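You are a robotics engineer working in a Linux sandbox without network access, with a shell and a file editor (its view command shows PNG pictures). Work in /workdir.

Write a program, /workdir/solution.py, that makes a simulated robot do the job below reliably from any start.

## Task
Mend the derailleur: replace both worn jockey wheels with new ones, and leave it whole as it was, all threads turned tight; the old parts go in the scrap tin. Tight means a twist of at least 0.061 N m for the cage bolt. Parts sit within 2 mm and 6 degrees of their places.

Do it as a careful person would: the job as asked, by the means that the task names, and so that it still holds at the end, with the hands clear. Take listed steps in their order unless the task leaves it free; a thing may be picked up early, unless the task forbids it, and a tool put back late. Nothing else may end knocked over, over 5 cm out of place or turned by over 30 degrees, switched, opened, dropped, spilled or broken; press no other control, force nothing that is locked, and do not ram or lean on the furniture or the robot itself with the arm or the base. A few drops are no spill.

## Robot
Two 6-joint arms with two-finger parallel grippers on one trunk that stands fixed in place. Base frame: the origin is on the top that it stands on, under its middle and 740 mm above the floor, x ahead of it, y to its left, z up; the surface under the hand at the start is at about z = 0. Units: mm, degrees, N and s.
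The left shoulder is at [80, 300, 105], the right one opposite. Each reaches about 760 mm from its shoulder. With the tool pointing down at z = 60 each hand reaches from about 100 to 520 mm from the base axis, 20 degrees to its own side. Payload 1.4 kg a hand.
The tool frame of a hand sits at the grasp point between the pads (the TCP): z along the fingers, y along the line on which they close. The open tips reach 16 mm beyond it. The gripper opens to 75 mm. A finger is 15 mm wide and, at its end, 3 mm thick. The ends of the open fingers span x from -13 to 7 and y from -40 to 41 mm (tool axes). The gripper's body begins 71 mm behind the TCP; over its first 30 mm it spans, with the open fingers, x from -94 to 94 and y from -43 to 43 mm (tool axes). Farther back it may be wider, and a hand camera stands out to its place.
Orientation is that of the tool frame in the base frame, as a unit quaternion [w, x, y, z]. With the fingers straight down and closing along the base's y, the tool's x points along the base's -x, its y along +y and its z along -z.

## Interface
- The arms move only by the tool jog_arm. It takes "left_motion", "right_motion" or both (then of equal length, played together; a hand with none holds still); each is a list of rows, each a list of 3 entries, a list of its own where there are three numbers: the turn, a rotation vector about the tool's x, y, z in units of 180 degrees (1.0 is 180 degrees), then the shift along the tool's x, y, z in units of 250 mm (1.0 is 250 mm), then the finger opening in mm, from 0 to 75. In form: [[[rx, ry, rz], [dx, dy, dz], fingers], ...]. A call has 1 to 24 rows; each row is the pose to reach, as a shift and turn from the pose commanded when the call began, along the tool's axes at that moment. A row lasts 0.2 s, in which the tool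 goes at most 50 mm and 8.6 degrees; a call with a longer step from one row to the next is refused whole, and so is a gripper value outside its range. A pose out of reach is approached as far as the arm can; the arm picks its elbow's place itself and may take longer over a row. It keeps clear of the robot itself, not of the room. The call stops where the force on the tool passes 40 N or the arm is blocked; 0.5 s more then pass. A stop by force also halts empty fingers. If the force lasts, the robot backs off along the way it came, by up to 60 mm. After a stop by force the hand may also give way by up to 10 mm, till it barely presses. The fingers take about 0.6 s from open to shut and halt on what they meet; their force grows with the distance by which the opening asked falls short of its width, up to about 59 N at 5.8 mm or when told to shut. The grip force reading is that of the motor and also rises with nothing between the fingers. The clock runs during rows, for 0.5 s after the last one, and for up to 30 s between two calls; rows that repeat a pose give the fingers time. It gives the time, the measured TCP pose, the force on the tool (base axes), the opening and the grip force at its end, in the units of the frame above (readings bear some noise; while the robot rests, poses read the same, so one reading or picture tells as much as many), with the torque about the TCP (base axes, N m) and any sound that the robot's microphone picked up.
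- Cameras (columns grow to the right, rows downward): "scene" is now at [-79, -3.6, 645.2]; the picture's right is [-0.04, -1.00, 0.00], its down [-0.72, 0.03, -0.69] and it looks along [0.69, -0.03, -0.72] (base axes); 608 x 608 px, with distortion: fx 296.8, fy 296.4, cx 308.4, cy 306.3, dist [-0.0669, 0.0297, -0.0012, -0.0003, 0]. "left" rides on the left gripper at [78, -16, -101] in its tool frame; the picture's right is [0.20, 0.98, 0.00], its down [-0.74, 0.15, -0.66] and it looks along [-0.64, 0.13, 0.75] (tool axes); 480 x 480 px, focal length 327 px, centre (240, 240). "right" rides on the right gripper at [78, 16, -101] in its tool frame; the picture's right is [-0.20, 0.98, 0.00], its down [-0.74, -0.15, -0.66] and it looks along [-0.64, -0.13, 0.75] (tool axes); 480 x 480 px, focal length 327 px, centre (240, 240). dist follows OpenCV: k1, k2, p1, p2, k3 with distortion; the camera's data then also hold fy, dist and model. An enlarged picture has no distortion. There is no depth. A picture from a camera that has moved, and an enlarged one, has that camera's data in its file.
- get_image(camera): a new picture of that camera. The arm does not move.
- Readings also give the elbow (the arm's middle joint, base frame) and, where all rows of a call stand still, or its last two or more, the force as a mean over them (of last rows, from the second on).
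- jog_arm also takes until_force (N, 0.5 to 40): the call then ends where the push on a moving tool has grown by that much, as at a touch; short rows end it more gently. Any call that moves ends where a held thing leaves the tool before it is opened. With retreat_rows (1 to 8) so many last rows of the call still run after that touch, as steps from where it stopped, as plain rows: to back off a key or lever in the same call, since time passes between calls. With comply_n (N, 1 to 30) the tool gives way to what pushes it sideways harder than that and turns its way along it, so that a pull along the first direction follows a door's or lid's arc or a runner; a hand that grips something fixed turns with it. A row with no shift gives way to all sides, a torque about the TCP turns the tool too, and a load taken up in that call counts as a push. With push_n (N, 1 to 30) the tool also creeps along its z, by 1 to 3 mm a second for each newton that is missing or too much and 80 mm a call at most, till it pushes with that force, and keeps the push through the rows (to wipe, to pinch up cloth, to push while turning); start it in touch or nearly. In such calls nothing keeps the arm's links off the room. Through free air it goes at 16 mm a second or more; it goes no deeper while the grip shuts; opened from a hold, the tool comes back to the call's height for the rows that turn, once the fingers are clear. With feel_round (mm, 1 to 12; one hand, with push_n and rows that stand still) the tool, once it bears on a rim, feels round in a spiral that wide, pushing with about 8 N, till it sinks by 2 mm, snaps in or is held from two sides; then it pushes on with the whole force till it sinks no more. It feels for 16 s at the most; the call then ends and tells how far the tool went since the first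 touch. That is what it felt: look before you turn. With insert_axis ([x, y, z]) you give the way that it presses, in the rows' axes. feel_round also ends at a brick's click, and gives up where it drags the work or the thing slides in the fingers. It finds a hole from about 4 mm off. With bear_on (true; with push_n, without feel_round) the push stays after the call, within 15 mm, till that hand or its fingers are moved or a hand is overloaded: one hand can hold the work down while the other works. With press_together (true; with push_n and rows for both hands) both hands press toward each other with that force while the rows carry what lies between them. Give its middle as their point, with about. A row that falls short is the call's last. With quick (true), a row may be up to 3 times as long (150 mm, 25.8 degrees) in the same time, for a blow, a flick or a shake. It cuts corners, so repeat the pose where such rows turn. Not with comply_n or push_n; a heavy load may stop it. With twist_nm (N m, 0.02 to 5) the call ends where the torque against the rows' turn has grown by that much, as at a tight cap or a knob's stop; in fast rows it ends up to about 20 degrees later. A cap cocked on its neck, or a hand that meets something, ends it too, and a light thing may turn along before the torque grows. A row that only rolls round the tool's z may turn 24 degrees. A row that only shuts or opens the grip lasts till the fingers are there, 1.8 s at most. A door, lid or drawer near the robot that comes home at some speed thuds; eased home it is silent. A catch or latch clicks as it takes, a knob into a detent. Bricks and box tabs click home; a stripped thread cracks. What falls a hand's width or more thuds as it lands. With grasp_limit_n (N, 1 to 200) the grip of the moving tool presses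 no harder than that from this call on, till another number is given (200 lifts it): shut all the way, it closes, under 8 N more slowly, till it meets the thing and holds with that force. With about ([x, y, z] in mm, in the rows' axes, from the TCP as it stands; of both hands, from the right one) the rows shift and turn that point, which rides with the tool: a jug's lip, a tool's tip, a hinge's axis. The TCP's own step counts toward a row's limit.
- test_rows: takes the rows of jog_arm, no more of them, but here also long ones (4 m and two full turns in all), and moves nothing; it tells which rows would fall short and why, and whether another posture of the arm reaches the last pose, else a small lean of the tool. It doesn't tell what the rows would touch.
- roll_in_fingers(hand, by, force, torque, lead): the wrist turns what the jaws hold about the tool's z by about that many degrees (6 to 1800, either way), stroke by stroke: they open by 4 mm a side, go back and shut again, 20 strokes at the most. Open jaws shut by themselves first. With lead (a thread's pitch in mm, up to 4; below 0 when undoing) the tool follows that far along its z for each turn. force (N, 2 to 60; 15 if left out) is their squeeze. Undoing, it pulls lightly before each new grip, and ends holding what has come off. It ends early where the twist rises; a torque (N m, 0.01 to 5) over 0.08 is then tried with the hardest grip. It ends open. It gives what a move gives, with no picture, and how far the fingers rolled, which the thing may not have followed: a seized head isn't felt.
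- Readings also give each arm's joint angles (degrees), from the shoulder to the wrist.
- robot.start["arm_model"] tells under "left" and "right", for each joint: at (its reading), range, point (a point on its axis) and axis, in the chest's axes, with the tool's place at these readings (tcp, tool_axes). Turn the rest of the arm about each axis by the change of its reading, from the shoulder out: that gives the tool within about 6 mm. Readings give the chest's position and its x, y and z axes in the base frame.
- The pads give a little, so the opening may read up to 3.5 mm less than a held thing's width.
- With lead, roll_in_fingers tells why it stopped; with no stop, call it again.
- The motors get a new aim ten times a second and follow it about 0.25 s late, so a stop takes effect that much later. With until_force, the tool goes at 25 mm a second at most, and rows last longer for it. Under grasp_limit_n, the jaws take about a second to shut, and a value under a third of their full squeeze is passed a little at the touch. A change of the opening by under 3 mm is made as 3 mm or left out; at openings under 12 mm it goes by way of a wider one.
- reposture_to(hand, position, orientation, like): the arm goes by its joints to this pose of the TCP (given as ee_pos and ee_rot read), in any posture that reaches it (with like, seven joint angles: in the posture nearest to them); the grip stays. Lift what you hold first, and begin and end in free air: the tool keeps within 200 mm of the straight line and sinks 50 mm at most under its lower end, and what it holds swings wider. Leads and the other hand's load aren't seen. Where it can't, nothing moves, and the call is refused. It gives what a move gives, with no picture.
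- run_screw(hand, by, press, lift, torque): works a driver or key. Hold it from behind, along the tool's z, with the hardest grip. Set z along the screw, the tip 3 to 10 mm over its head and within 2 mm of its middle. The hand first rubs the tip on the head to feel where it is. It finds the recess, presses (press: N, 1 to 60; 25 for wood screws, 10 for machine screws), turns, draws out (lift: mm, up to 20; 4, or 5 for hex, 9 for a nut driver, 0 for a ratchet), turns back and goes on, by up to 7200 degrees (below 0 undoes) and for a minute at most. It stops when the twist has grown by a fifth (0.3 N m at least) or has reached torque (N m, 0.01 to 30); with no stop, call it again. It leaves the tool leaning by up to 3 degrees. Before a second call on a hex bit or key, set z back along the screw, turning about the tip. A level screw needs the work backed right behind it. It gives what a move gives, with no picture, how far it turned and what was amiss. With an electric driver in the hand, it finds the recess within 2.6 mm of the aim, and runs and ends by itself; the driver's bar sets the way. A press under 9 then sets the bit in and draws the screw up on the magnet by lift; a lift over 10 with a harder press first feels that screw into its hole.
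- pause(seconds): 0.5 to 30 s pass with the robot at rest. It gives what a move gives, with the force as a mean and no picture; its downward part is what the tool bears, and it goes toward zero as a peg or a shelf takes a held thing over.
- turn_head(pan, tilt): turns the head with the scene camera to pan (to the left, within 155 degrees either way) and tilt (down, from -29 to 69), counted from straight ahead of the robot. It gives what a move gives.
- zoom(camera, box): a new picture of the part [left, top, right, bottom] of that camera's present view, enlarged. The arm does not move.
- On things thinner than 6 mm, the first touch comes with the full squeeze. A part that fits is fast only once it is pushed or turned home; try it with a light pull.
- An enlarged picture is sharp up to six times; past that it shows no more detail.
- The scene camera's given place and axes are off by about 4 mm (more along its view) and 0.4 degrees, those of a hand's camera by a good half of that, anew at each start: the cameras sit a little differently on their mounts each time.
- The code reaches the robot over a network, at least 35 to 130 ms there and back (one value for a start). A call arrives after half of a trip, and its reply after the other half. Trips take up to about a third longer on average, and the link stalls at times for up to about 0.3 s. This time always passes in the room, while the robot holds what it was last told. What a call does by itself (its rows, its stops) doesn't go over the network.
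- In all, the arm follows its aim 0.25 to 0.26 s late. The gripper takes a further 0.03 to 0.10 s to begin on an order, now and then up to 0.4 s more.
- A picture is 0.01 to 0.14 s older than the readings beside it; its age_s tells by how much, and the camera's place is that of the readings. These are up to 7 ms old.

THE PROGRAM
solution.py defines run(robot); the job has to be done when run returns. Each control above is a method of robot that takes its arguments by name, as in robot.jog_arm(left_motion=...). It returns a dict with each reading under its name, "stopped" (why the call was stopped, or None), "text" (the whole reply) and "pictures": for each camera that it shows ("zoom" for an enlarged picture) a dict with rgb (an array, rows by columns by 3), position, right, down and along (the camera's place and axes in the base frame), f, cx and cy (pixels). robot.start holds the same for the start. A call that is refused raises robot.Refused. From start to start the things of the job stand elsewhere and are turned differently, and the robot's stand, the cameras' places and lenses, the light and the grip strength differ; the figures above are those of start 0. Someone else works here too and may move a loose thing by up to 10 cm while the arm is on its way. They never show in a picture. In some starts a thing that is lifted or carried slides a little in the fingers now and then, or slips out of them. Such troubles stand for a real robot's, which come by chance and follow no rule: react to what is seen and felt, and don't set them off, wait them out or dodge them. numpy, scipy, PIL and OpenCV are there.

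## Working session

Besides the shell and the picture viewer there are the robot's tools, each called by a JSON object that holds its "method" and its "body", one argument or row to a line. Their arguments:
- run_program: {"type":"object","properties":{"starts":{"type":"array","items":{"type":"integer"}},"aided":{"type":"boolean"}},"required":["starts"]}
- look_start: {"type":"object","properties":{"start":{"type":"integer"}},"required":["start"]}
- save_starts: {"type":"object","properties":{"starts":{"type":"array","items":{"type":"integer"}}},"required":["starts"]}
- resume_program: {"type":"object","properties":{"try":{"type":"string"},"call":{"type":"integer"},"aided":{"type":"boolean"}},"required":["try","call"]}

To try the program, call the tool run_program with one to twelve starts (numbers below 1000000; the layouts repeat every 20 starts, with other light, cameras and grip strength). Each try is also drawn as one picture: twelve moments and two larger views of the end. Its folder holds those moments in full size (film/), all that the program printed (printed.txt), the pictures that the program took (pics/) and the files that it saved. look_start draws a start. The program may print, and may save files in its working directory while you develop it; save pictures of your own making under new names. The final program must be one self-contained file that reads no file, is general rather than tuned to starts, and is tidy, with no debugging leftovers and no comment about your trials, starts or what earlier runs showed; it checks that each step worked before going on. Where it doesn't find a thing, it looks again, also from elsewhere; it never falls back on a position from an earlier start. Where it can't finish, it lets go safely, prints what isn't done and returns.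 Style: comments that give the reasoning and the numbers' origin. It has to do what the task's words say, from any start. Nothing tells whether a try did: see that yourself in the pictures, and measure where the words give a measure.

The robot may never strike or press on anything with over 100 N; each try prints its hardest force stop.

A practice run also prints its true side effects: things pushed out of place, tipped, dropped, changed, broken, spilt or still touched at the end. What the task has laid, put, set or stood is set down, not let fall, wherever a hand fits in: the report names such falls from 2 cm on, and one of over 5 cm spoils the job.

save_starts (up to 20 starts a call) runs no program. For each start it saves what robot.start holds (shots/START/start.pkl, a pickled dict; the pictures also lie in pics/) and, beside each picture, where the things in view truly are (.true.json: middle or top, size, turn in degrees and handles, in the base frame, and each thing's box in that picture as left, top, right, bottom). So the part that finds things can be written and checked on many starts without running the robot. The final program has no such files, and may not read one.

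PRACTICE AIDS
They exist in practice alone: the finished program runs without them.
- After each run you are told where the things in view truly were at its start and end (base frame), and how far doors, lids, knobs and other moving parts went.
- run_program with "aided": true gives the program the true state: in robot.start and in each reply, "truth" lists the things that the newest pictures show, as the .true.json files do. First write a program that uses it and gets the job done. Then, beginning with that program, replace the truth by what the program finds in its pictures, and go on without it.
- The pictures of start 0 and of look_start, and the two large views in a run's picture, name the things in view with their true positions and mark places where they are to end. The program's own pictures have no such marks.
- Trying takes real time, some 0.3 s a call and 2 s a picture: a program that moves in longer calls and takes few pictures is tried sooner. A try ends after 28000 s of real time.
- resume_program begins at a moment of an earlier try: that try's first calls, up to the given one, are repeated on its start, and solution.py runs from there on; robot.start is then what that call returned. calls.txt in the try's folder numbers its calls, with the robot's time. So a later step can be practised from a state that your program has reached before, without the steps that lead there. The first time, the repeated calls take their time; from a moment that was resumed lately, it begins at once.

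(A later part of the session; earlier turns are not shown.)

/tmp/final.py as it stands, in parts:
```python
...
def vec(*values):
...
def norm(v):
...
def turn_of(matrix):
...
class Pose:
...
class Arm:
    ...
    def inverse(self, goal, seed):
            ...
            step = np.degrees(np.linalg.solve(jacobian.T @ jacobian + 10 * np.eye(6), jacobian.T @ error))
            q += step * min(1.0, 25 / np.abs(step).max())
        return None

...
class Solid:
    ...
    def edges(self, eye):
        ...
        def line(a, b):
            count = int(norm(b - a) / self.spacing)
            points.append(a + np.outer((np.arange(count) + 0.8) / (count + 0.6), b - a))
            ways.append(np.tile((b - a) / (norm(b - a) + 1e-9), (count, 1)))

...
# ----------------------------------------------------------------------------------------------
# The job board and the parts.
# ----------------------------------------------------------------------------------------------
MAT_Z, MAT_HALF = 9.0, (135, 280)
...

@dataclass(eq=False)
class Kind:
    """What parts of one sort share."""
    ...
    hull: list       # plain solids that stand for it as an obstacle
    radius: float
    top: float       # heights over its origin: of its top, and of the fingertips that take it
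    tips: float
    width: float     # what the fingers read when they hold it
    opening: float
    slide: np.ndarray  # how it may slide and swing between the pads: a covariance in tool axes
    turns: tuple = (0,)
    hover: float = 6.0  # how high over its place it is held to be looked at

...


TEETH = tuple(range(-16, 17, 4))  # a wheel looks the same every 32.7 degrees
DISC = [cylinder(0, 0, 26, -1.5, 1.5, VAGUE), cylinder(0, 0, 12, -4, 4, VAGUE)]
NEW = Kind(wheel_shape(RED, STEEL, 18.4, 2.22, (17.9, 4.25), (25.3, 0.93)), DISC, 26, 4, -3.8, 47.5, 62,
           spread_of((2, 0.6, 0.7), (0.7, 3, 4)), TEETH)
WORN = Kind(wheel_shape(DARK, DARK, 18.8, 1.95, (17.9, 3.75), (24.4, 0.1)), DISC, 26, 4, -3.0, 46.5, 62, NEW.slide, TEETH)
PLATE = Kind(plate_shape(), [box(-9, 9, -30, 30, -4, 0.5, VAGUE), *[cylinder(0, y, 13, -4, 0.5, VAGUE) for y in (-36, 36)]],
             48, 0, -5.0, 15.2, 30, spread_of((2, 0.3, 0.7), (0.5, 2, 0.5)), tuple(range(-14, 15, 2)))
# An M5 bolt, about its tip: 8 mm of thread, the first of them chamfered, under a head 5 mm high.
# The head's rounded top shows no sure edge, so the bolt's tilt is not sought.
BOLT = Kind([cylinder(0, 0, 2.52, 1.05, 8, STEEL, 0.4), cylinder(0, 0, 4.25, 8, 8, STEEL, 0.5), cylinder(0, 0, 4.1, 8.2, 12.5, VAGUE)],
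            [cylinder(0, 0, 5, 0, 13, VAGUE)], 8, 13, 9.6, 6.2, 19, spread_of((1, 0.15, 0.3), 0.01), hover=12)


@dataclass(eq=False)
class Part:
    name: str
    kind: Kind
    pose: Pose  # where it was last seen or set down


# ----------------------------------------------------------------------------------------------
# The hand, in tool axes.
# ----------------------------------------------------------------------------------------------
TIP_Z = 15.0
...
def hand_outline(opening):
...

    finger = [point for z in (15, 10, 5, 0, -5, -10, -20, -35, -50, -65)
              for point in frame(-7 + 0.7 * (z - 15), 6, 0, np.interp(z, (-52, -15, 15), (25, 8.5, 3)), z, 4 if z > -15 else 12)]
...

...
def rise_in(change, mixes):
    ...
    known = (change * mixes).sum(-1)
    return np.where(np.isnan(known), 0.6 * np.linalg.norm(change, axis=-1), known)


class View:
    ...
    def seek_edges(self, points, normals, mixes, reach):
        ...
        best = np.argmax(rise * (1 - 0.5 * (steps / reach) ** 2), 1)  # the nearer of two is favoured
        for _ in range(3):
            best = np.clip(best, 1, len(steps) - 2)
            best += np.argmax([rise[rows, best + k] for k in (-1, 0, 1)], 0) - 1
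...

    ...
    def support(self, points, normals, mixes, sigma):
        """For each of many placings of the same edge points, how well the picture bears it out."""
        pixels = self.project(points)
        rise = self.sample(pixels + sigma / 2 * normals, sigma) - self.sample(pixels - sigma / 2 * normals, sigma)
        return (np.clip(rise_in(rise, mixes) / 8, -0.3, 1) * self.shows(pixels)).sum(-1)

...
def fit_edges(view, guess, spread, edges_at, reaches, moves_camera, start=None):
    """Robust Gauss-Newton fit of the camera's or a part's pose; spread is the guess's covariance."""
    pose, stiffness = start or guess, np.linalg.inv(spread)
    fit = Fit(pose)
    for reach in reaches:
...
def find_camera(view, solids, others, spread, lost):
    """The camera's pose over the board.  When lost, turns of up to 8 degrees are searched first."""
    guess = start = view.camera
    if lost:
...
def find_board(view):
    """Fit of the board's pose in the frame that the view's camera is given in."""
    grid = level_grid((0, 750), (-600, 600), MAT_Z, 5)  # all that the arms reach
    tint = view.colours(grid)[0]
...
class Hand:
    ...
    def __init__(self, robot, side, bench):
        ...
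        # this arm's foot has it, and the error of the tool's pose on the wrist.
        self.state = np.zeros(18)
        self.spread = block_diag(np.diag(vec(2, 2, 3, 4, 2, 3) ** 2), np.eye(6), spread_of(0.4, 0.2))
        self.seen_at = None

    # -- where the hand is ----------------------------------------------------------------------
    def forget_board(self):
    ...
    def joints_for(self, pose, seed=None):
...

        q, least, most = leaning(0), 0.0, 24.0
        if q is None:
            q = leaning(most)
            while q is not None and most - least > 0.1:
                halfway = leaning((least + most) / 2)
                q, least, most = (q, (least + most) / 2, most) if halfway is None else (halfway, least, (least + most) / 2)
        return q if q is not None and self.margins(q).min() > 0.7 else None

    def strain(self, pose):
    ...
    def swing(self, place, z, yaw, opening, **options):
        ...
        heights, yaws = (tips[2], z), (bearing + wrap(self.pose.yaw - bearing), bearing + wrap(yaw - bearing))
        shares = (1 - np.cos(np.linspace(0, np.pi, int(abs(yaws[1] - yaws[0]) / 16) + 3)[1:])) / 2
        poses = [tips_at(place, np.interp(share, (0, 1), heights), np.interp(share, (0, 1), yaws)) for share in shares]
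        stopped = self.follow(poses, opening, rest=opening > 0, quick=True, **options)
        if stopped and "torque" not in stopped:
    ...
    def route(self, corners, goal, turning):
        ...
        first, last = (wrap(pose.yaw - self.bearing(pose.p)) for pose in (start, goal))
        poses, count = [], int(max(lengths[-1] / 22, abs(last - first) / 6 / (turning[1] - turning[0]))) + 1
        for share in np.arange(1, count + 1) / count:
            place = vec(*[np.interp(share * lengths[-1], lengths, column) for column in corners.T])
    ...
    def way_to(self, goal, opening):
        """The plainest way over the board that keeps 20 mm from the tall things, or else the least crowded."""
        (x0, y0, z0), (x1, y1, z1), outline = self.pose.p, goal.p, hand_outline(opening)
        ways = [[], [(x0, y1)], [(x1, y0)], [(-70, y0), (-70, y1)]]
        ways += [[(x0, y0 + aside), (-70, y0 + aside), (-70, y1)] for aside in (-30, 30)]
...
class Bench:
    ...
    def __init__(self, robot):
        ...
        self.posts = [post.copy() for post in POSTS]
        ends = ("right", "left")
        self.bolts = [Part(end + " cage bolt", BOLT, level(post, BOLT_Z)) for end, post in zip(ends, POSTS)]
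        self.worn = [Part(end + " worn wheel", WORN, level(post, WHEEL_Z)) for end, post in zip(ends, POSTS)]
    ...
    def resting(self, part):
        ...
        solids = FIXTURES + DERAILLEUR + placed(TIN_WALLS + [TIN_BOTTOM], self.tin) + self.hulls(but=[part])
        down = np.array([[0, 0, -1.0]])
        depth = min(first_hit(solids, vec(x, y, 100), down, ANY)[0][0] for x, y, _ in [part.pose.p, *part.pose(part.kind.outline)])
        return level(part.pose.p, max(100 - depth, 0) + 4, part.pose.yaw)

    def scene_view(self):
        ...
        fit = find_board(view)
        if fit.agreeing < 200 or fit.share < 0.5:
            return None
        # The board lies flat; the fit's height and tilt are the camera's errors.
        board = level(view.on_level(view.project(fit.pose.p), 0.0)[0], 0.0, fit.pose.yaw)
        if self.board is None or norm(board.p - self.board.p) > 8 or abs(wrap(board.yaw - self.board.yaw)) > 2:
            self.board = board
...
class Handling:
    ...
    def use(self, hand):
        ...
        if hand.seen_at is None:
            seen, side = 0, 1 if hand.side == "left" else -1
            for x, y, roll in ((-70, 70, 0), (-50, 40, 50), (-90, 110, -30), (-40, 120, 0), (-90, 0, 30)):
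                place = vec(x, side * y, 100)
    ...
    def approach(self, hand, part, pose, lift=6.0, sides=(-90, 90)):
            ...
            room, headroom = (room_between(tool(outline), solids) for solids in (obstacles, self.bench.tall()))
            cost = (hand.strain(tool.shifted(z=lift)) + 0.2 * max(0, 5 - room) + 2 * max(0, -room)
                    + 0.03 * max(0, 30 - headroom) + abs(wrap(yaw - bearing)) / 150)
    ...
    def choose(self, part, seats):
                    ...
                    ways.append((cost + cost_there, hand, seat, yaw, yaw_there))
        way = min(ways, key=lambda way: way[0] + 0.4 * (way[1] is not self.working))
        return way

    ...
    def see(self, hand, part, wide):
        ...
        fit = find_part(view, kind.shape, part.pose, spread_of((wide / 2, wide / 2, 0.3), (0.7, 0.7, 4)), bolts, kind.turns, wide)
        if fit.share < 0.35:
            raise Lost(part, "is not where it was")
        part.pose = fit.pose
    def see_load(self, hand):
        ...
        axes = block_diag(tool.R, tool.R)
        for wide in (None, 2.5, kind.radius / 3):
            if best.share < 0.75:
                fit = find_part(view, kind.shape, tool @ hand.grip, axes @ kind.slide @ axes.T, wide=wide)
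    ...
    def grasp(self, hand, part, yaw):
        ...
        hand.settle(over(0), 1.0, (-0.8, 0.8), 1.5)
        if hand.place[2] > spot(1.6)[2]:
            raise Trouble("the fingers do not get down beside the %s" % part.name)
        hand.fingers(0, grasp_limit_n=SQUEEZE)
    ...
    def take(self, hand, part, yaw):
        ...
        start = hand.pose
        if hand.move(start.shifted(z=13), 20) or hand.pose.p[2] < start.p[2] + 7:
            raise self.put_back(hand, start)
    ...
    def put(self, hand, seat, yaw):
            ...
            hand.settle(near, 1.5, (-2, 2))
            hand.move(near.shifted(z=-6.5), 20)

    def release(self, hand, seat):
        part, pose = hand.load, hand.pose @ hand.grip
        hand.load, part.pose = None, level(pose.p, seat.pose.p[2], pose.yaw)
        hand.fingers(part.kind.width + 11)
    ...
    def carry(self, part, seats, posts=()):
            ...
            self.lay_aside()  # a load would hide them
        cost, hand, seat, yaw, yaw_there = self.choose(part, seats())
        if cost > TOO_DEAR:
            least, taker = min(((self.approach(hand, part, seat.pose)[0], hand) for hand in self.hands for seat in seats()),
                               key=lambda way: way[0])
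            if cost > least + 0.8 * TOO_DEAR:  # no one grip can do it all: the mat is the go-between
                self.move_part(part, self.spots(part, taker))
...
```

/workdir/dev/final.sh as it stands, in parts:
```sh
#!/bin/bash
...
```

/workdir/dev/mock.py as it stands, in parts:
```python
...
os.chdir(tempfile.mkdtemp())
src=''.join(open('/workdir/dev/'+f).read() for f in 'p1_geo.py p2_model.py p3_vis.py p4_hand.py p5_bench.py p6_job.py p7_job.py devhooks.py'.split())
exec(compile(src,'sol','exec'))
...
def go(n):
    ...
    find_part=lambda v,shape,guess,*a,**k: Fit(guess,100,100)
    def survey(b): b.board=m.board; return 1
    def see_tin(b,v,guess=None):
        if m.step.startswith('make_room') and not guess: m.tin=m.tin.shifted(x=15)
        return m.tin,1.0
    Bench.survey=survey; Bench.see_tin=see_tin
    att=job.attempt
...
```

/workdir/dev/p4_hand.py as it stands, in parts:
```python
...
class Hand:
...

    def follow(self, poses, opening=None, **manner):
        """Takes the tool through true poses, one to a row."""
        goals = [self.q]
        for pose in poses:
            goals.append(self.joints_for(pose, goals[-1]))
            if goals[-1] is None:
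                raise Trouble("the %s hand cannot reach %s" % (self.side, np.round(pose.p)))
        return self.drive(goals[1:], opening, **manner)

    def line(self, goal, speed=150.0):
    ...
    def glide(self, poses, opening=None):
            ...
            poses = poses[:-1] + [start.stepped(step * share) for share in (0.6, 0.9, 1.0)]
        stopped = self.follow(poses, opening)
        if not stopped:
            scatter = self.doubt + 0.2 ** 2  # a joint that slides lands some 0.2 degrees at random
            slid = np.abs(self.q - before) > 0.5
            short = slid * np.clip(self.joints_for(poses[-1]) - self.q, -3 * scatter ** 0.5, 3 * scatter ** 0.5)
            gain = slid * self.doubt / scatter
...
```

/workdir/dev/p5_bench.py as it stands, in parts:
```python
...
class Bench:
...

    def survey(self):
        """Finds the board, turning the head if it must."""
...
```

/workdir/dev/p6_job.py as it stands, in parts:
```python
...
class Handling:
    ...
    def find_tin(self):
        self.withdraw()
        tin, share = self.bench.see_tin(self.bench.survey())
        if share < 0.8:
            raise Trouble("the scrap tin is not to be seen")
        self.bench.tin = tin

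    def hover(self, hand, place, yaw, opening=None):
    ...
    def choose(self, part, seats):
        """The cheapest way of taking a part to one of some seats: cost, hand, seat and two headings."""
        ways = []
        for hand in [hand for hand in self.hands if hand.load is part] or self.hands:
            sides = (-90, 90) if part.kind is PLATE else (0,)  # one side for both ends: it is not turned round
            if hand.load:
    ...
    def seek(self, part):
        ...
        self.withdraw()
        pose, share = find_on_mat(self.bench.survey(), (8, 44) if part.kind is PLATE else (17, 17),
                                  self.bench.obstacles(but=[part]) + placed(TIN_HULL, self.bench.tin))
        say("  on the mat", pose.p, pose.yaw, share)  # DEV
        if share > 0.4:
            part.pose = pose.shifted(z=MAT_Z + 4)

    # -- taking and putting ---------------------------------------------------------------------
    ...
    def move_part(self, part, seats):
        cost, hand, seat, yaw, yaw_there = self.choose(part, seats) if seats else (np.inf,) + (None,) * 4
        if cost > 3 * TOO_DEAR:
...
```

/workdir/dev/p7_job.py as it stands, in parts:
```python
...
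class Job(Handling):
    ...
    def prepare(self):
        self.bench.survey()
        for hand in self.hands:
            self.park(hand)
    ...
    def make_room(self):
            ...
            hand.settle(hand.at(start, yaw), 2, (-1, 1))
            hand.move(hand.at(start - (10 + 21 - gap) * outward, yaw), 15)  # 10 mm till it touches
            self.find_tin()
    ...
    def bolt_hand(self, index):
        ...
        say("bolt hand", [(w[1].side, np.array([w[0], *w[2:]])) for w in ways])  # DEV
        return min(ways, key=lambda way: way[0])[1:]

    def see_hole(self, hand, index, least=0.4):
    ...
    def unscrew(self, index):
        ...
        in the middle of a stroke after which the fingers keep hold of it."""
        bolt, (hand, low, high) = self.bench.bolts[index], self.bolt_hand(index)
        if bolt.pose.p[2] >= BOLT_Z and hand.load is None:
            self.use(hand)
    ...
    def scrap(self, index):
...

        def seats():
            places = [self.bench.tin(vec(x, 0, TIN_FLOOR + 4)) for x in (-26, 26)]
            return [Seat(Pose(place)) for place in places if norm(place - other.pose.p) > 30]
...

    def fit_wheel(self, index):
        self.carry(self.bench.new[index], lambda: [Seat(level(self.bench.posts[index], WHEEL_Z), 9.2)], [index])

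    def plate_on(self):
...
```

```bash
cd /workdir/dev; python3 - <<'E'
from sub import *
between('p5_bench.py','    def survey(self):','    def see_tin(','''    def views(self):
        """The head's views of the board, for as long as more are wanted: as it stands, then turned this way and that."""
        for head in (None, (0, 50), (30, 50), (-30, 50), (0, 35), (0, 65)):
            if head:
                self.robot.turn_head(pan=head[0], tilt=head[1])
            view = self.scene_view()
            if view:
                yield view

''')
sub('p6_job.py','''        tin, share = self.bench.see_tin(self.bench.survey())
        if share < 0.8:
            raise Trouble("the scrap tin is not to be seen")
        self.bench.tin = tin
''','''        for view in self.bench.views():
            tin, share = self.bench.see_tin(view)
            if share > 0.6:  # two wheels in it hide a third of it
                self.bench.tin = tin
                return
        raise Trouble("the scrap tin is not to be seen")
''')
sub('p6_job.py','''        pose, share = find_on_mat(self.bench.survey(), (8, 44) if part.kind is PLATE else (17, 17),
                                  self.bench.obstacles(but=[part]) + placed(TIN_HULL, self.bench.tin))
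        say("  on the mat", pose.p, pose.yaw, share)  # DEV
        if share > 0.4:
            part.pose = pose.shifted(z=MAT_Z + 4)
''','''        half = (8, 44) if part.kind is PLATE else (17, 17)  # the largest rectangle within it
        for view in self.bench.views():
            pose, share = find_on_mat(view, half, self.bench.obstacles(but=[part]) + placed(TIN_HULL, self.bench.tin))
            say("  on the mat", pose.p, pose.yaw, share)  # DEV
            if share > 0.4:
                part.pose = pose.shifted(z=MAT_Z + 4)
                return
''')
sub('p7_job.py','''        self.bench.survey()
''','''        if not any(self.bench.views()):
            raise Trouble("the job board is not to be seen")
''')
sub('p6_job.py','''        ways = []
        for hand in [hand for hand in self.hands if hand.load is part] or self.hands:
            sides''','''        if not seats:
            raise Trouble("there is no room for the %s" % part.name)
        ways = []
        for hand in [hand for hand in self.hands if hand.load is part] or self.hands:
            sides''')
sub('p6_job.py','self.choose(part, seats) if seats else (np.inf,) + (None,) * 4','self.choose(part, seats)')
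sub('p7_job.py','''        return min(ways, key=lambda way: way[0])[1:]
''','''        _, hand, low, high = min(ways, key=lambda way: way[0])
        if high - low < 30:
            raise Trouble("no hand has room to turn the %s" % bolt.name)
        return hand, low, high
''')
sub('p4_hand.py','''    def follow(self, poses, opening=None, **manner):
        """Takes the tool through true poses, one to a row."""
        goals = [self.q]
        for pose in poses:
            goals.append(self.joints_for(pose, goals[-1]))
            if goals[-1] is None:
                raise Trouble("the %s hand cannot reach %s" % (self.side, np.round(pose.p)))
        return self.drive(goals[1:], opening, **manner)
''','''    def goals_for(self, poses):
        goals = [self.q]
        for pose in poses:
            goals.append(self.joints_for(pose, goals[-1]))
            if goals[-1] is None:
                raise Trouble("the %s hand cannot reach %s" % (self.side, np.round(pose.p)))
        return goals[1:]

    def follow(self, poses, opening=None, **manner):
        """Takes the tool through true poses, one to a row."""
        return self.drive(self.goals_for(poses), opening, **manner)
''')
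sub('p4_hand.py','''        stopped = self.follow(poses, opening)
        if not stopped:''','''        goals = self.goals_for(poses)
        stopped = self.drive(goals, opening)
        if not stopped:''')
sub('p4_hand.py','np.clip(self.joints_for(poses[-1]) - self.q,','np.clip(goals[-1] - self.q,')
sub('mock.py','def survey(b): b.board=m.board; return 1','def views(b): b.board=m.board; yield 1')
sub('mock.py','Bench.survey=survey','Bench.views=views')
E
export OMP_NUM_THREADS=1 OPENBLAS_NUM_THREADS=1; (timeout 560 python3 mock2.py 16 17 18 19 20 21 22 23 > /tmp/m2a.txt 2>&1 &) ; timeout 540 python3 mock2.py 24 25 26 27 28 31 32 33 > /tmp/m2b.txt 2>&1; sleep 20; cat /tmp/m2a.txt /tmp/m2b.txt | grep -v "stands up" | cut -c1-260
```

```text
case 16 (285, -55, 0)
Both jockey wheels are replaced and both bolts are tight.
== layout 0 board [285. -55.   0.] tin [   5.2  -177.68    9.  ] -8.96059123004534 robot time 978 cpu 54 {'tall': (-6.6, 'prepare()'), 'tin': (-0.9, 'plate_on()'), 'fix': (0.5, 'unscrew(1,)')}
case 17 (285, -105, 0)
Both jockey wheels are replaced and both bolts are tight.
== layout 0 board [ 285. -105.    0.] tin [  80.25 -211.79    9.  ] 93.89754590503505 robot time 960 cpu 69 {'tall': (-11.7, 'prepare()'), 'tin': (-2.0, 'scrap(1,)'), 'fix': (0.5, 'unscrew(1,)')}
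case 18 (285, 45, 0)
Both jockey wheels are replaced and both bolts are tight.
== layout 0 board [285.  45.   0.] tin [  78.34 -198.66    9.  ] 87.28142160021387 robot time 981 cpu 50 {'tall': (-8.4, 'scrap(1,)'), 'tin': (-2.0, 'scrap(1,)'), 'fix': (0.5, 'unscrew(1,)')}
case 19 (335, 95, 0)
Both jockey wheels are replaced and both bolts are tight.
== layout 0 board [335.  95.   0.] tin [   3.32 -167.      9.  ] 8.428967453045495 robot time 1115 cpu 53 {'tall': (-3.5, 'fit_wheel(0,)'), 'fix': (0.5, 'unscrew(0,)'), 'tin': (-1.7, 'scrap(1,)')}
case 20 (335, -155, 0)
Both jockey wheels are replaced and both bolts are tight.
== layout 0 board [ 335. -155.    0.] tin [  70.89 -203.77    9.  ] 96.07328509755287 robot time 957 cpu 75 {'tall': (-8.1, 'fit_wheel(0,)'), 'tin': (-2.0, 'scrap(1,)'), 'fix': (0.5, 'unscrew(1,)')}
case 21 (385, -5, 0)
Both jockey wheels are replaced and both bolts are tight.
== layout 0 board [385.  -5.   0.] tin [  -4.15 -146.34    9.  ] -6.578716786731129 robot time 1013 cpu 73 {'tall': (6.3, 'scrap(1,)'), 'tin': (0.5, 'scrap(1,)'), 'fix': (0.5, 'unscrew(1,)')}
case 22 (385, -55, 0)
Both jockey wheels are replaced and both bolts are tight.
== layout 0 board [385. -55.   0.] tin [ -17.37 -149.66    9.  ] -11.904506744066733 robot time 971 cpu 74 {'tall': (-3.5, 'fit_wheel(0,)'), 'tin': (2.1, 'scrap(1,)'), 'fix': (0.5, 'unscrew(1,)')}
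case 23 (235, -55, 0)
Both jockey wheels are replaced and both bolts are tight.
== layout 0 board [235. -55.   0.] tin [  33.86 -175.12    9.  ] -11.2405364034067 robot time 984 cpu 57 {'tall': (-30.8, 'prepare()'), 'tin': (-0.3, 'scrap(1,)'), 'fix': (0.5, 'unscrew(1,)')}
case 24 (335, -5, 10)
Both jockey wheels are replaced and both bolts are tight.
== layout 0 board [335.  -5.   0.] tin [   2.64 -131.26    9.  ] 84.70964103964762 robot time 975 cpu 51 {'tall': (11.2, 'fit_wheel(0,)'), 'tin': (7.3, 'scrap(1,)'), 'fix': (0.5, 'unscrew(1,)')}
case 25 (335, -55, -10)
Both jockey wheels are replaced and both bolts are tight.
== layout 0 board [335. -55.   0.] tin [ -15.88 -170.79    9.  ] 101.79963556643511 robot time 967 cpu 56 {'tall': (-0.8, 'prepare()'), 'tin': (2.1, 'unscrew(0,)'), 'fix': (0.5, 'unscrew(1,)')}
case 26 (285, -55, 0)
Both jockey wheels are replaced and both bolts are tight.
== layout 0 board [285. -55.   0.] tin [  70.83 -212.71    9.  ] 0.39825936885553936 robot time 983 cpu 52 {'tall': (-6.6, 'prepare()'), 'tin': (-1.8, 'scrap(1,)'), 'fix': (0.5, 'unscrew(1,)')}
case 27 (285, -105, 0)
Both jockey wheels are replaced and both bolts are tight.
== layout 0 board [ 285. -105.    0.] tin [  13.39 -148.39    9.  ] 92.82598238792016 robot time 960 cpu 68 {'tall': (-11.7, 'prepare()'), 'tin': (7.2, 'scrap(0,)'), 'fix': (0.5, 'unscrew(1,)')}
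case 28 (335, -105, 0)
Both jockey wheels are replaced and both bolts are tight.
== layout 0 board [ 335. -105.    0.] tin [   5.67 -169.75    9.  ] 90.46629796807008 robot time 964 cpu 79 {'tall': (14.0, 'prepare()'), 'tin': (5.5, 'scrap(1,)'), 'fix': (0.5, 'unscrew(1,)')}
case 31 (285, -55, 0)
Both jockey wheels are replaced and both bolts are tight.
== layout 0 board [285. -55.   0.] tin [  48.87 -185.21    9.  ] 4.836165985946163 robot time 982 cpu 61 {'tall': (-6.6, 'prepare()'), 'tin': (2.0, 'scrap(1,)'), 'fix': (0.5, 'unscrew(1,)')}
case 32 (285, -55, 0)
Both jockey wheels are replaced and both bolts are tight.
== layout 0 board [285. -55.   0.] tin [   1.44 -193.54    9.  ] 6.168689383410066 robot time 977 cpu 57 {'tall': (-6.6, 'prepare()'), 'tin': (1.7, 'plate_on()'), 'fix': (0.5, 'unscrew(1,)')}
case 33 (285, -105, 0)
Both jockey wheels are replaced and both bolts are tight.
== layout 0 board [ 285. -105.    0.] tin [  14.81 -198.06    9.  ] 4.317891422377489 robot time 956 cpu 68 {'tall': (-11.7, 'prepare()'), 'tin': (5.6, 'scrap(1,)'), 'fix': (0.5, 'unscrew(1,)')}
```

```bash
cd /workdir/dev; ./final.sh /tmp/final.py; wc /tmp/final.py; awk 'length>125' /tmp/final.py | wc -l;  awk 'length>120' /tmp/final.py | wc -l; python3 - <<'E'
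import ast,collections,re
src=open('/tmp/final.py').read(); t=ast.parse(src)
names=collections.Counter(re.findall(r'[A-Za-z_][A-Za-z_0-9]*',src))
for n in ast.walk(t):
    if isinstance(n,(ast.FunctionDef,ast.ClassDef)) and names[n.name]<2: print('unused def',n.name)
    if isinstance(n,ast.Name) and isinstance(n.ctx,ast.Store) and names[n.id]<2: print('unused name',n.id)
    if isinstance(n,ast.Attribute) and isinstance(n.ctx,ast.Store) and names[n.attr]<2: print('unused attr',n.attr)
# unused locals / args
for f in ast.walk(t):
    if isinstance(f,ast.FunctionDef):
        loads={n.id for n in ast.walk(f) if isinstance(n,ast.Name) and isinstance(n.ctx,ast.Load)}
        stores={n.id for n in ast.walk(f) if isinstance(n,ast.Name) and isinstance(n.ctx,ast.Store)}|{a.arg for a in f.args.args}
        u=stores-loads-{'_','self'}
        if u: print(f.name,u)
E
awk 'length>120{print NR": "$0}' /tmp/final.py
```

```text
 1796 11912 94273 /tmp/final.py
9
24
unused def __matmul__
unused def __call__
carry {'yaw'}
start_bolt {'low'}
172:         return Solid(self.outline, self.z0, self.z1, self.stuff, self.spacing, self.circle, self.holes, pose @ self.pose)
340: WORN = Kind(wheel_shape(DARK, DARK, 18.8, 1.95, (17.9, 3.75), (24.4, 0.1)), DISC, 26, 4, -3.0, 46.5, 62, NEW.slide, TEETH)
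341: PLATE = Kind(plate_shape(), [box(-9, 9, -30, 30, -4, 0.5, VAGUE), *[cylinder(0, y, 13, -4, 0.5, VAGUE) for y in (-36, 36)]],
345: BOLT = Kind([cylinder(0, 0, 2.52, 1.05, 8, STEEL, 0.4), cylinder(0, 0, 4.25, 8, 8, STEEL, 0.5), cylinder(0, 0, 4.1, 8.2, 12.5, VAGUE)],
378:               for point in frame(-7 + 0.7 * (z - 15), 6, 0, np.interp(z, (-52, -15, 15), (25, 8.5, 3)), z, 4 if z > -15 else 12)]
380:     return np.vstack([finger, finger * vec(1, -1, 1), *[frame(-94, 94, -43, 43, z, 15) for z in (-71, -90, -110, -130)]])
500:         rise, steps, rows = rise_in(colours[:, 2:] - colours[:, :-2], mixes[:, None]), steps[1:-1], np.arange(len(points))
597:             scores = view.support(points[pick] + shifts[:, None], normals[pick], mixes[pick], round(0.7 * step * size, 1))
720:         self.mount = find_mount(picture, self.reading.inverse() @ camera_of(picture), self.width).pose  # in the tool frame
801:                 q, least, most = (q, (least + most) / 2, most) if halfway is None else (halfway, least, (least + most) / 2)
854:             rows = [[list(turn_of(row.R) / np.pi), list(row.p / 250), self.opening] for row in (back @ c for c in batch)]
894:             parts = int(max(norm(step[:3]) / 48, np.degrees(norm(step[3:])) / 8.4) / (3 if quick else 1)) + 1  # a row's limits
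932:             self.trail = np.clip(self.trail + 0.1 * (1 - gain) * short * self.heading, 0.5 * self.TRAIL, 2.5 * self.TRAIL)
940:         return np.array([self.pose_at(self.q + 0.01 * unit, self.state)(self.point) - self.place for unit in np.eye(6)]).T / 0.01
962:             if whole is None or np.abs(whole - before - change)[:ROLL].max() > 1.2 or self.margins(before + change).min() < 0.6:
1073:         return [solid for part in self.parts if part not in but for solid in placed(part.kind.hull, held.get(part, part.pose))]
1093:         depth = min(first_hit(solids, vec(x, y, 100), down, ANY)[0][0] for x, y, _ in [part.pose.p, *part.pose(part.kind.outline)])
1113:         """The head's views of the board, for as long as more are wanted: as it stands, then turned this way and that."""
1254:         poses = [level((x, y), MAT_Z + 4, yaw) for x in range(-105, 60, 15) for y in range(-225, 230, 15) for yaw in (0, 90)
1267:         fit = find_part(view, kind.shape, part.pose, spread_of((wide / 2, wide / 2, 0.3), (0.7, 0.7, 4)), bolts, kind.turns, wide)
1445:             least, taker = min(((self.approach(hand, part, seat.pose)[0], hand) for hand in self.hands for seat in seats()),
1508:             hand, yaw = min(((hand, hand.bearing(start) + wrap(square - hand.bearing(start), 180)) for hand in self.hands),
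1544:         fit = find_part(view, PLATE.shape, guess, spread_of((2, 2, 0.01), 0.01), self.bench.hulls(self.bench.parts[2:]), wide=5)
1560:         """Turns a bolt out (or, below 0, in) stroke by stroke, and lets go.  Tells whether a limit on the twist ended it."""
```

```bash
cd /workdir/dev; mkdir -p bak7; cp p*.py devhooks.py mock.py bak7/; cp /tmp/final.py /tmp/final_before.py; python3 - <<'E'
from sub import *
# ---- geometry
sub('p1_geo.py','''        return Solid(self.outline, self.z0, self.z1, self.stuff, self.spacing, self.circle, self.holes, pose @ self.pose)
''','''        return Solid(self.outline, self.z0, self.z1, self.stuff, self.spacing, self.circle, self.holes,
                     pose @ self.pose)
''')
sub('p1_geo.py','''            points.append(a + np.outer((np.arange(count) + 0.8) / (count + 0.6), b - a))
''','''            points.append(a + np.outer((np.arange(count) + 0.8) / (count + 0.6), b - a))  # clear of the corners
''')
sub('p1_geo.py','''            q += step * min(1.0, 25 / np.abs(step).max())
''','''            q += step * min(1.0, 25 / np.abs(step).max())  # a longer step might jump to another posture
''')
# ---- model
sub('p2_model.py','''# The job board and the parts.
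''','''# The job board and the parts.  The sizes are those at which their edges show in the hand cameras'
# pictures; the last number of a solid is the spacing of the edge points that are sought on it.
''')
between('p2_model.py','TEETH = tuple','@dataclass(eq=False)\nclass Part','''TEETH = tuple(range(-16, 17, 4))  # a wheel looks the same every 32.7 degrees
DISC = [cylinder(0, 0, 26, -1.5, 1.5, VAGUE), cylinder(0, 0, 12, -4, 4, VAGUE)]
WHEEL_SLIDE = spread_of((2, 0.6, 0.7), (0.7, 3, 4))
# Wheels are taken by their teeth, with the fingertips well under them.  The widths read a mm or two
# less than the parts measure, since the pads give; the openings leave 5 mm or more on each side.
NEW = Kind(wheel_shape(RED, STEEL, 18.4, 2.22, (17.9, 4.25), (25.3, 0.93)), DISC,
           radius=26, top=4, tips=-3.8, width=47.5, opening=62, slide=WHEEL_SLIDE, turns=TEETH)
WORN = Kind(wheel_shape(DARK, DARK, 18.8, 1.95, (17.9, 3.75), (24.4, 0.1)), DISC,
            radius=26, top=4, tips=-3.0, width=46.5, opening=62, slide=WHEEL_SLIDE, turns=TEETH)
PLATE = Kind(plate_shape(),
             [box(-9, 9, -30, 30, -4, 0.5, VAGUE), *[cylinder(0, y, 13, -4, 0.5, VAGUE) for y in (-36, 36)]],
             radius=48, top=0, tips=-5.0, width=15.2, opening=30, slide=spread_of((2, 0.3, 0.7), (0.5, 2, 0.5)),
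             turns=tuple(range(-14, 15, 2)))
# An M5 bolt, about its tip: 8 mm of thread, the first of them chamfered, under a head 5 mm high.
# The head's rounded top shows no sure edge, so the bolt's tilt is not sought.
BOLT = Kind([cylinder(0, 0, 2.52, 1.05, 8, STEEL, 0.4), cylinder(0, 0, 4.25, 8, 8, STEEL, 0.5),
             cylinder(0, 0, 4.1, 8.2, 12.5, VAGUE)], [cylinder(0, 0, 5, 0, 13, VAGUE)],
            radius=8, top=13, tips=9.6, width=6.2, opening=19, slide=spread_of((1, 0.15, 0.3), 0.01), hover=12)


''')
sub('p2_model.py','''    radius: float
''','''    radius: float    # how far about its origin it is looked at
''')
sub('p2_model.py','''    opening: float
''','''    opening: float   # of the fingers that go down round it
''')
sub('p2_model.py','''    turns: tuple = (0,)
    hover: float = 6.0  # how high''','''    turns: tuple = (0,)  # degrees about its axis over which it is sought
    hover: float = 6.0   # how high''')
sub('p2_model.py','''# The hand, in tool axes.
''','''# The hand, in tool axes: from the robot's description, and the fingers as its own camera shows them.
''')
between('p2_model.py','    finger = [point for z in',None,'''    finger = []
    for z in (15, 10, 5, 0, -5, -10, -20, -35, -50, -65):  # it widens and thickens toward its root
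        thickness = np.interp(z, (-52, -15, 15), (25, 8.5, 3))
        finger += frame(-7 + 0.7 * (z - 15), 6, 0, thickness, z, 4 if z > -15 else 12)
    finger = np.array(finger) + vec(0, opening / 2, 0)
    body = [frame(-94, 94, -43, 43, z, 15) for z in (-71, -90, -110, -130)]
    return np.vstack([finger, finger * vec(1, -1, 1), *body])
''')
# ---- vision
sub('p3_vis.py','''        rise, steps, rows = rise_in(colours[:, 2:] - colours[:, :-2], mixes[:, None]), steps[1:-1], np.arange(len(points))
''','''        rise = rise_in(colours[:, 2:] - colours[:, :-2], mixes[:, None])
        steps, rows = steps[1:-1], np.arange(len(points))
''')
sub('p3_vis.py','''        for _ in range(3):
            best = np.clip(best, 1, len(steps) - 2)''','''        for _ in range(3):  # that favour shifts the peak, so climb to the true one; a parabola then refines it
            best = np.clip(best, 1, len(steps) - 2)''')
sub('p3_vis.py','''            scores = view.support(points[pick] + shifts[:, None], normals[pick], mixes[pick], round(0.7 * step * size, 1))
''','''            blur = round(0.7 * step * size, 1)  # px: enough for an edge to be felt between two steps
            scores = view.support(points[pick] + shifts[:, None], normals[pick], mixes[pick], blur)
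''')
sub('p3_vis.py','''    return np.where(np.isnan(known), 0.6 * np.linalg.norm(change, axis=-1), known)
''','''    return np.where(np.isnan(known), 0.6 * np.linalg.norm(change, axis=-1), known)  # 0.6: a grey step counts once
''')
sub('p3_vis.py','''        """For each of many placings of the same edge points, how well the picture bears it out."""
''','''        """For each of many placings of the same edge points, how well the picture bears it out.
        A step of 8 grey levels counts in full, so that a few glaring edges do not outvote the rest."""
''')
sub('p3_vis.py','''    """Robust Gauss-Newton fit of the camera's or a part's pose; spread is the guess's covariance."""
''','''    """Robust Gauss-Newton fit of the camera's or a part's pose; spread is the guess's covariance.
    Edges are sought within each of the reaches in turn, in px; faint or far ones weigh little."""
''')
sub('p3_vis.py','''    """The camera's pose over the board.  When lost, turns of up to 8 degrees are searched first."""
''','''    """The camera's pose over the board.  A hand may lie 6 degrees from where it reads, so when it is lost,
    turns of up to 8 degrees are searched first."""
''')
sub('p3_vis.py','''    """Fit of the board's pose in the frame that the view's camera is given in."""
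''','''    """Fit of the board's pose in the frame that the view's camera is given in: first the green rectangle
    on the wooden table, then the fixtures' edges, with the board either way round."""
''')
# ---- hand
sub('p4_hand.py','''        self.mount = find_mount(picture, self.reading.inverse() @ camera_of(picture), self.width).pose  # in the tool frame
''','''        self.mount = find_mount(picture, self.reading.inverse() @ camera_of(picture), self.width).pose
''')
sub('p4_hand.py','''        self.state = np.zeros(18)
''','''        self.state = np.zeros(18)  # the joints' spreads add up to the 2 to 6 degrees by which the tool reads wrong
''')
sub('p4_hand.py','''        self.seen_at = None

''','''        self.seen_at = None  # the joint angles at the last look that found the board

''')
between('p4_hand.py','''        q, least, most = leaning(0), 0.0, 24.0''','''        return q if q is not None and self.margins(q).min()''','''        q, least, most = leaning(0), 0.0, 24.0
        if q is None:  # the least lean that will do, by halving
            q = leaning(most)
            while q is not None and most - least > 0.1:
                middle = (least + most) / 2
                halfway = leaning(middle)
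                q, least, most = (q, middle, most) if halfway is None else (halfway, least, middle)
''')
sub('p4_hand.py','''            rows = [[list(turn_of(row.R) / np.pi), list(row.p / 250), self.opening] for row in (back @ c for c in batch)]
''','''            rows = [[list(turn_of(row.R) / np.pi), list(row.p / 250), self.opening]
                    for row in (back @ command for command in batch)]
''')
sub('p4_hand.py','''            parts = int(max(norm(step[:3]) / 48, np.degrees(norm(step[3:])) / 8.4) / (3 if quick else 1)) + 1  # a row's limits
''','''            length = max(norm(step[:3]) / 48, np.degrees(norm(step[3:])) / 8.4)  # a row may go 50 mm and 8.6 degrees
            parts = int(length / (3 if quick else 1)) + 1
''')
sub('p4_hand.py','''            self.trail = np.clip(self.trail + 0.1 * (1 - gain) * short * self.heading, 0.5 * self.TRAIL, 2.5 * self.TRAIL)
''','''            trail = self.trail + 0.1 * (1 - gain) * short * self.heading  # a tenth, to average out the scatter
            self.trail = np.clip(trail, 0.5 * self.TRAIL, 2.5 * self.TRAIL)
''')
sub('p4_hand.py','''        return np.array([self.pose_at(self.q + 0.01 * unit, self.state)(self.point) - self.place for unit in np.eye(6)]).T / 0.01
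''','''        places = np.array([self.pose_at(self.q + 0.01 * unit, self.state)(self.point) for unit in np.eye(6)])
        return (places - self.place).T / 0.01
''')
sub('p4_hand.py','''            if whole is None or np.abs(whole - before - change)[:ROLL].max() > 1.2 or self.margins(before + change).min() < 0.6:
''','''            # Nudges that would tilt the tool by more than a degree, or end at a stop, give way to a plain move.
            if (whole is None or np.abs(whole - before - change)[:ROLL].max() > 1.2
                    or self.margins(before + change).min() < 0.6):
''')
sub('p4_hand.py','''        shares = (1 - np.cos(np.linspace(0, np.pi, int(abs(yaws[1] - yaws[0]) / 16) + 3)[1:])) / 2
        poses = [tips_at(place, np.interp(share, (0, 1), heights), np.interp(share, (0, 1), yaws)) for share in shares]
''','''        count = int(abs(yaws[1] - yaws[0]) / 16) + 3  # 16 degrees a row on average keep the middle rows under 25.8
        shares = (1 - np.cos(np.linspace(0, np.pi, count)[1:])) / 2
        poses = [tips_at(place, np.interp(share, (0, 1), heights), np.interp(share, (0, 1), yaws)) for share in shares]
''')
sub('p4_hand.py','''        poses, count = [], int(max(lengths[-1] / 22, abs(last - first) / 6 / (turning[1] - turning[0]))) + 1
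''','''        # Rows of 22 mm and 6 degrees: about half speed, at which the soft arm keeps to its way.
        poses, count = [], int(max(lengths[-1] / 22, abs(last - first) / 6 / (turning[1] - turning[0]))) + 1
''')
sub('p4_hand.py','''        """The plainest way over the board that keeps 20 mm from the tall things, or else the least crowded."""
''','''        """The plainest way over the board that keeps 20 mm from the tall things, or else the least crowded.
        The lane at x = -70 runs along the board's near side, clear of the driver."""
''')
# ---- bench
sub('p5_bench.py','''        return [solid for part in self.parts if part not in but for solid in placed(part.kind.hull, held.get(part, part.pose))]
''','''        return [solid for part in self.parts if part not in but
                for solid in placed(part.kind.hull, held.get(part, part.pose))]
''')
sub('p5_bench.py','''        down = np.array([[0, 0, -1.0]])
        depth = min(first_hit(solids, vec(x, y, 100), down, ANY)[0][0] for x, y, _ in [part.pose.p, *part.pose(part.kind.outline)])
''','''        down, points = np.array([[0, 0, -1.0]]), [part.pose.p, *part.pose(part.kind.outline)]
        depth = min(first_hit(solids, vec(x, y, 100), down, ANY)[0][0] for x, y, _ in points)
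''')
sub('p5_bench.py','''for as long as more are wanted: as it stands, then turned this way and that."""''','''while more are wanted: as it stands, then turned this way and that."""''')
sub('p5_bench.py','''        if fit.agreeing < 200 or fit.share < 0.5:
''','''        if fit.agreeing < 200 or fit.share < 0.5:  # the whole board has some 700 edge points
''')
sub('p5_bench.py','''        if self.board is None or norm(''','''        # Within twice this camera's error, what the hands have learnt of the board's pose still holds.
        if self.board is None or norm(''')
sub('p5_bench.py','''        ends = ("right", "left")
''','''        ends = ("right", "left")  # the parts begin where the board has places for them, and are looked for there first
''')
# ---- handling
sub('p6_job.py','''        poses = [level((x, y), MAT_Z + 4, yaw) for x in range(-105, 60, 15) for y in range(-225, 230, 15) for yaw in (0, 90)
                 if part.kind is PLATE or yaw == 0]
        poses.sort(key=lambda pose: norm(self.bench.board(pose.p)[:2] - (240, 0)))
''','''        poses = [level((x, y), MAT_Z + 4, yaw) for x in range(-105, 60, 15) for y in range(-225, 230, 15)
                 for yaw in ((0, 90) if part.kind is PLATE else (0,))]
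        poses.sort(key=lambda pose: norm(self.bench.board(pose.p)[:2] - (240, 0)))  # both arms reach there with ease
''')
sub('p6_job.py','''        fit = find_part(view, kind.shape, part.pose, spread_of((wide / 2, wide / 2, 0.3), (0.7, 0.7, 4)), bolts, kind.turns, wide)
''','''        spread = spread_of((wide / 2, wide / 2, 0.3), (0.7, 0.7, 4))
        fit = find_part(view, kind.shape, part.pose, spread, bolts, kind.turns, wide)
''')
sub('p6_job.py','''        if fit.share < 0.35:
''','''        if fit.share < 0.35:  # a part's own edges bear out most of its points; chance bears out a tenth
''')
sub('p6_job.py','''        for wide in (None, 2.5, kind.radius / 3):
''','''        for wide in (None, 2.5, kind.radius / 3):  # ever wider searches, till most of its edges are found
''')
sub('p6_job.py','''        cost, hand, seat, yaw, yaw_there = self.choose(part, seats())
        if cost > TOO_DEAR:
            least, taker = min(((self.approach(hand, part, seat.pose)[0], hand) for hand in self.hands for seat in seats()),
                               key=lambda way: way[0])
''','''        cost, hand, seat, _, yaw_there = self.choose(part, seats())
        if cost > TOO_DEAR:
            ends = [(self.approach(hand, part, seat.pose)[0], hand) for hand in self.hands for seat in seats()]
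            least, taker = min(ends, key=lambda end: end[0])
''')
sub('p6_job.py','''                cost, hand, seat, yaw, yaw_there = self.choose(part, seats())
        if posts:''','''                _, hand, seat, _, yaw_there = self.choose(part, seats())
        if posts:''')
sub('p6_job.py','''            cost = (hand.strain(tool.shifted(z=lift))''','''            # Worst is a touch, then less than 5 mm beside the fingers or 30 mm beside the driver; roll breaks ties.
            cost = (hand.strain(tool.shifted(z=lift))''')
sub('p6_job.py','''        way = min(ways, key=lambda way: way[0] + 0.4 * (way[1] is not self.working))
''','''        way = min(ways, key=lambda way: way[0] + 0.4 * (way[1] is not self.working))  # changing hands takes time
''')
sub('p6_job.py','''            seen, side = 0, 1 if hand.side == "left" else -1
''','''            seen, side = 0, 1 if hand.side == "left" else -1  # two looks with different rolls, from where most shows
''')
sub('p6_job.py','''        if hand.place[2] > spot(1.6)[2]:
''','''        if hand.place[2] > spot(1.6)[2]:  # twice what settling leaves: a finger stands on something
''')
sub('p6_job.py','''        if hand.move(start.shifted(z=13), 20) or''','''        # 13 mm lift it off the longest pin, the 10 mm of a post; an arm that gets half as far is held down.
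        if hand.move(start.shifted(z=13), 20) or''')
sub('p6_job.py','''            hand.move(near.shifted(z=-6.5), 20)
''','''            hand.move(near.shifted(z=-6.5), 20)  # 1.5 mm too far, so that it surely lies before it is let go
''')
sub('p6_job.py','''        part, pose = hand.load, hand.pose @ hand.grip
''','''        """Lets go, rises, and looks whether the part has stayed."""
        part, pose = hand.load, hand.pose @ hand.grip
''')
# ---- job
sub('p7_job.py','''            hand, yaw = min(((hand, hand.bearing(start) + wrap(square - hand.bearing(start), 180)) for hand in self.hands),
                            key=lambda way: way[0].strain(way[0].at(start, way[1])))
''','''            ways = [(hand, hand.bearing(start) + wrap(square - hand.bearing(start), 180)) for hand in self.hands]
            hand, yaw = min(ways, key=lambda way: way[0].strain(way[0].at(start, way[1])))
''')
sub('p7_job.py','''yaw), 15)  # 10 mm till it touches''','''yaw), 15)  # 10 mm till it touches, then to a gap of 21''')
sub('p7_job.py','''        fit = find_part(view, PLATE.shape, guess, spread_of((2, 2, 0.01), 0.01), self.bench.hulls(self.bench.parts[2:]), wide=5)
''','''        bolts = self.bench.hulls(but=[part for part in self.bench.parts if part.kind is not BOLT])
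        fit = find_part(view, PLATE.shape, guess, spread_of((2, 2, 0.01), 0.01), bolts, wide=5)
''')
sub('p7_job.py','''        """Turns a bolt out (or, below 0, in) stroke by stroke, and lets go.  Tells whether a limit on the twist ended it."""
''','''        """Turns a bolt out (or, below 0, in) stroke by stroke, and lets go.
        Tells whether a limit on the twist ended it."""
''')
sub('p7_job.py','''        bolt, (hand, low, high) = self.bench.bolts[index], self.bolt_hand(index)
        if bolt.pose.p[2] < BOLT_Z or hand.load:''','''        bolt, (hand, _, high) = self.bench.bolts[index], self.bolt_hand(index)
        if bolt.pose.p[2] < BOLT_Z or hand.load:''')
sub('p7_job.py','''        def seats():
            places = [self.bench.tin''','''        def seats():  # side by side on the tin's floor: a wheel is 50 mm across
            places = [self.bench.tin''')
sub('p7_job.py','''    def fit_wheel(self, index):
''','''    def fit_wheel(self, index):
        """Beside its post's bore, a wheel stands 9.2 mm high: the post's 10 mm less the chamfers."""
''')
E
./final.sh /tmp/final.py; awk 'length>120{print NR": "$0}' /tmp/final.py
```

```text
(no output)
```

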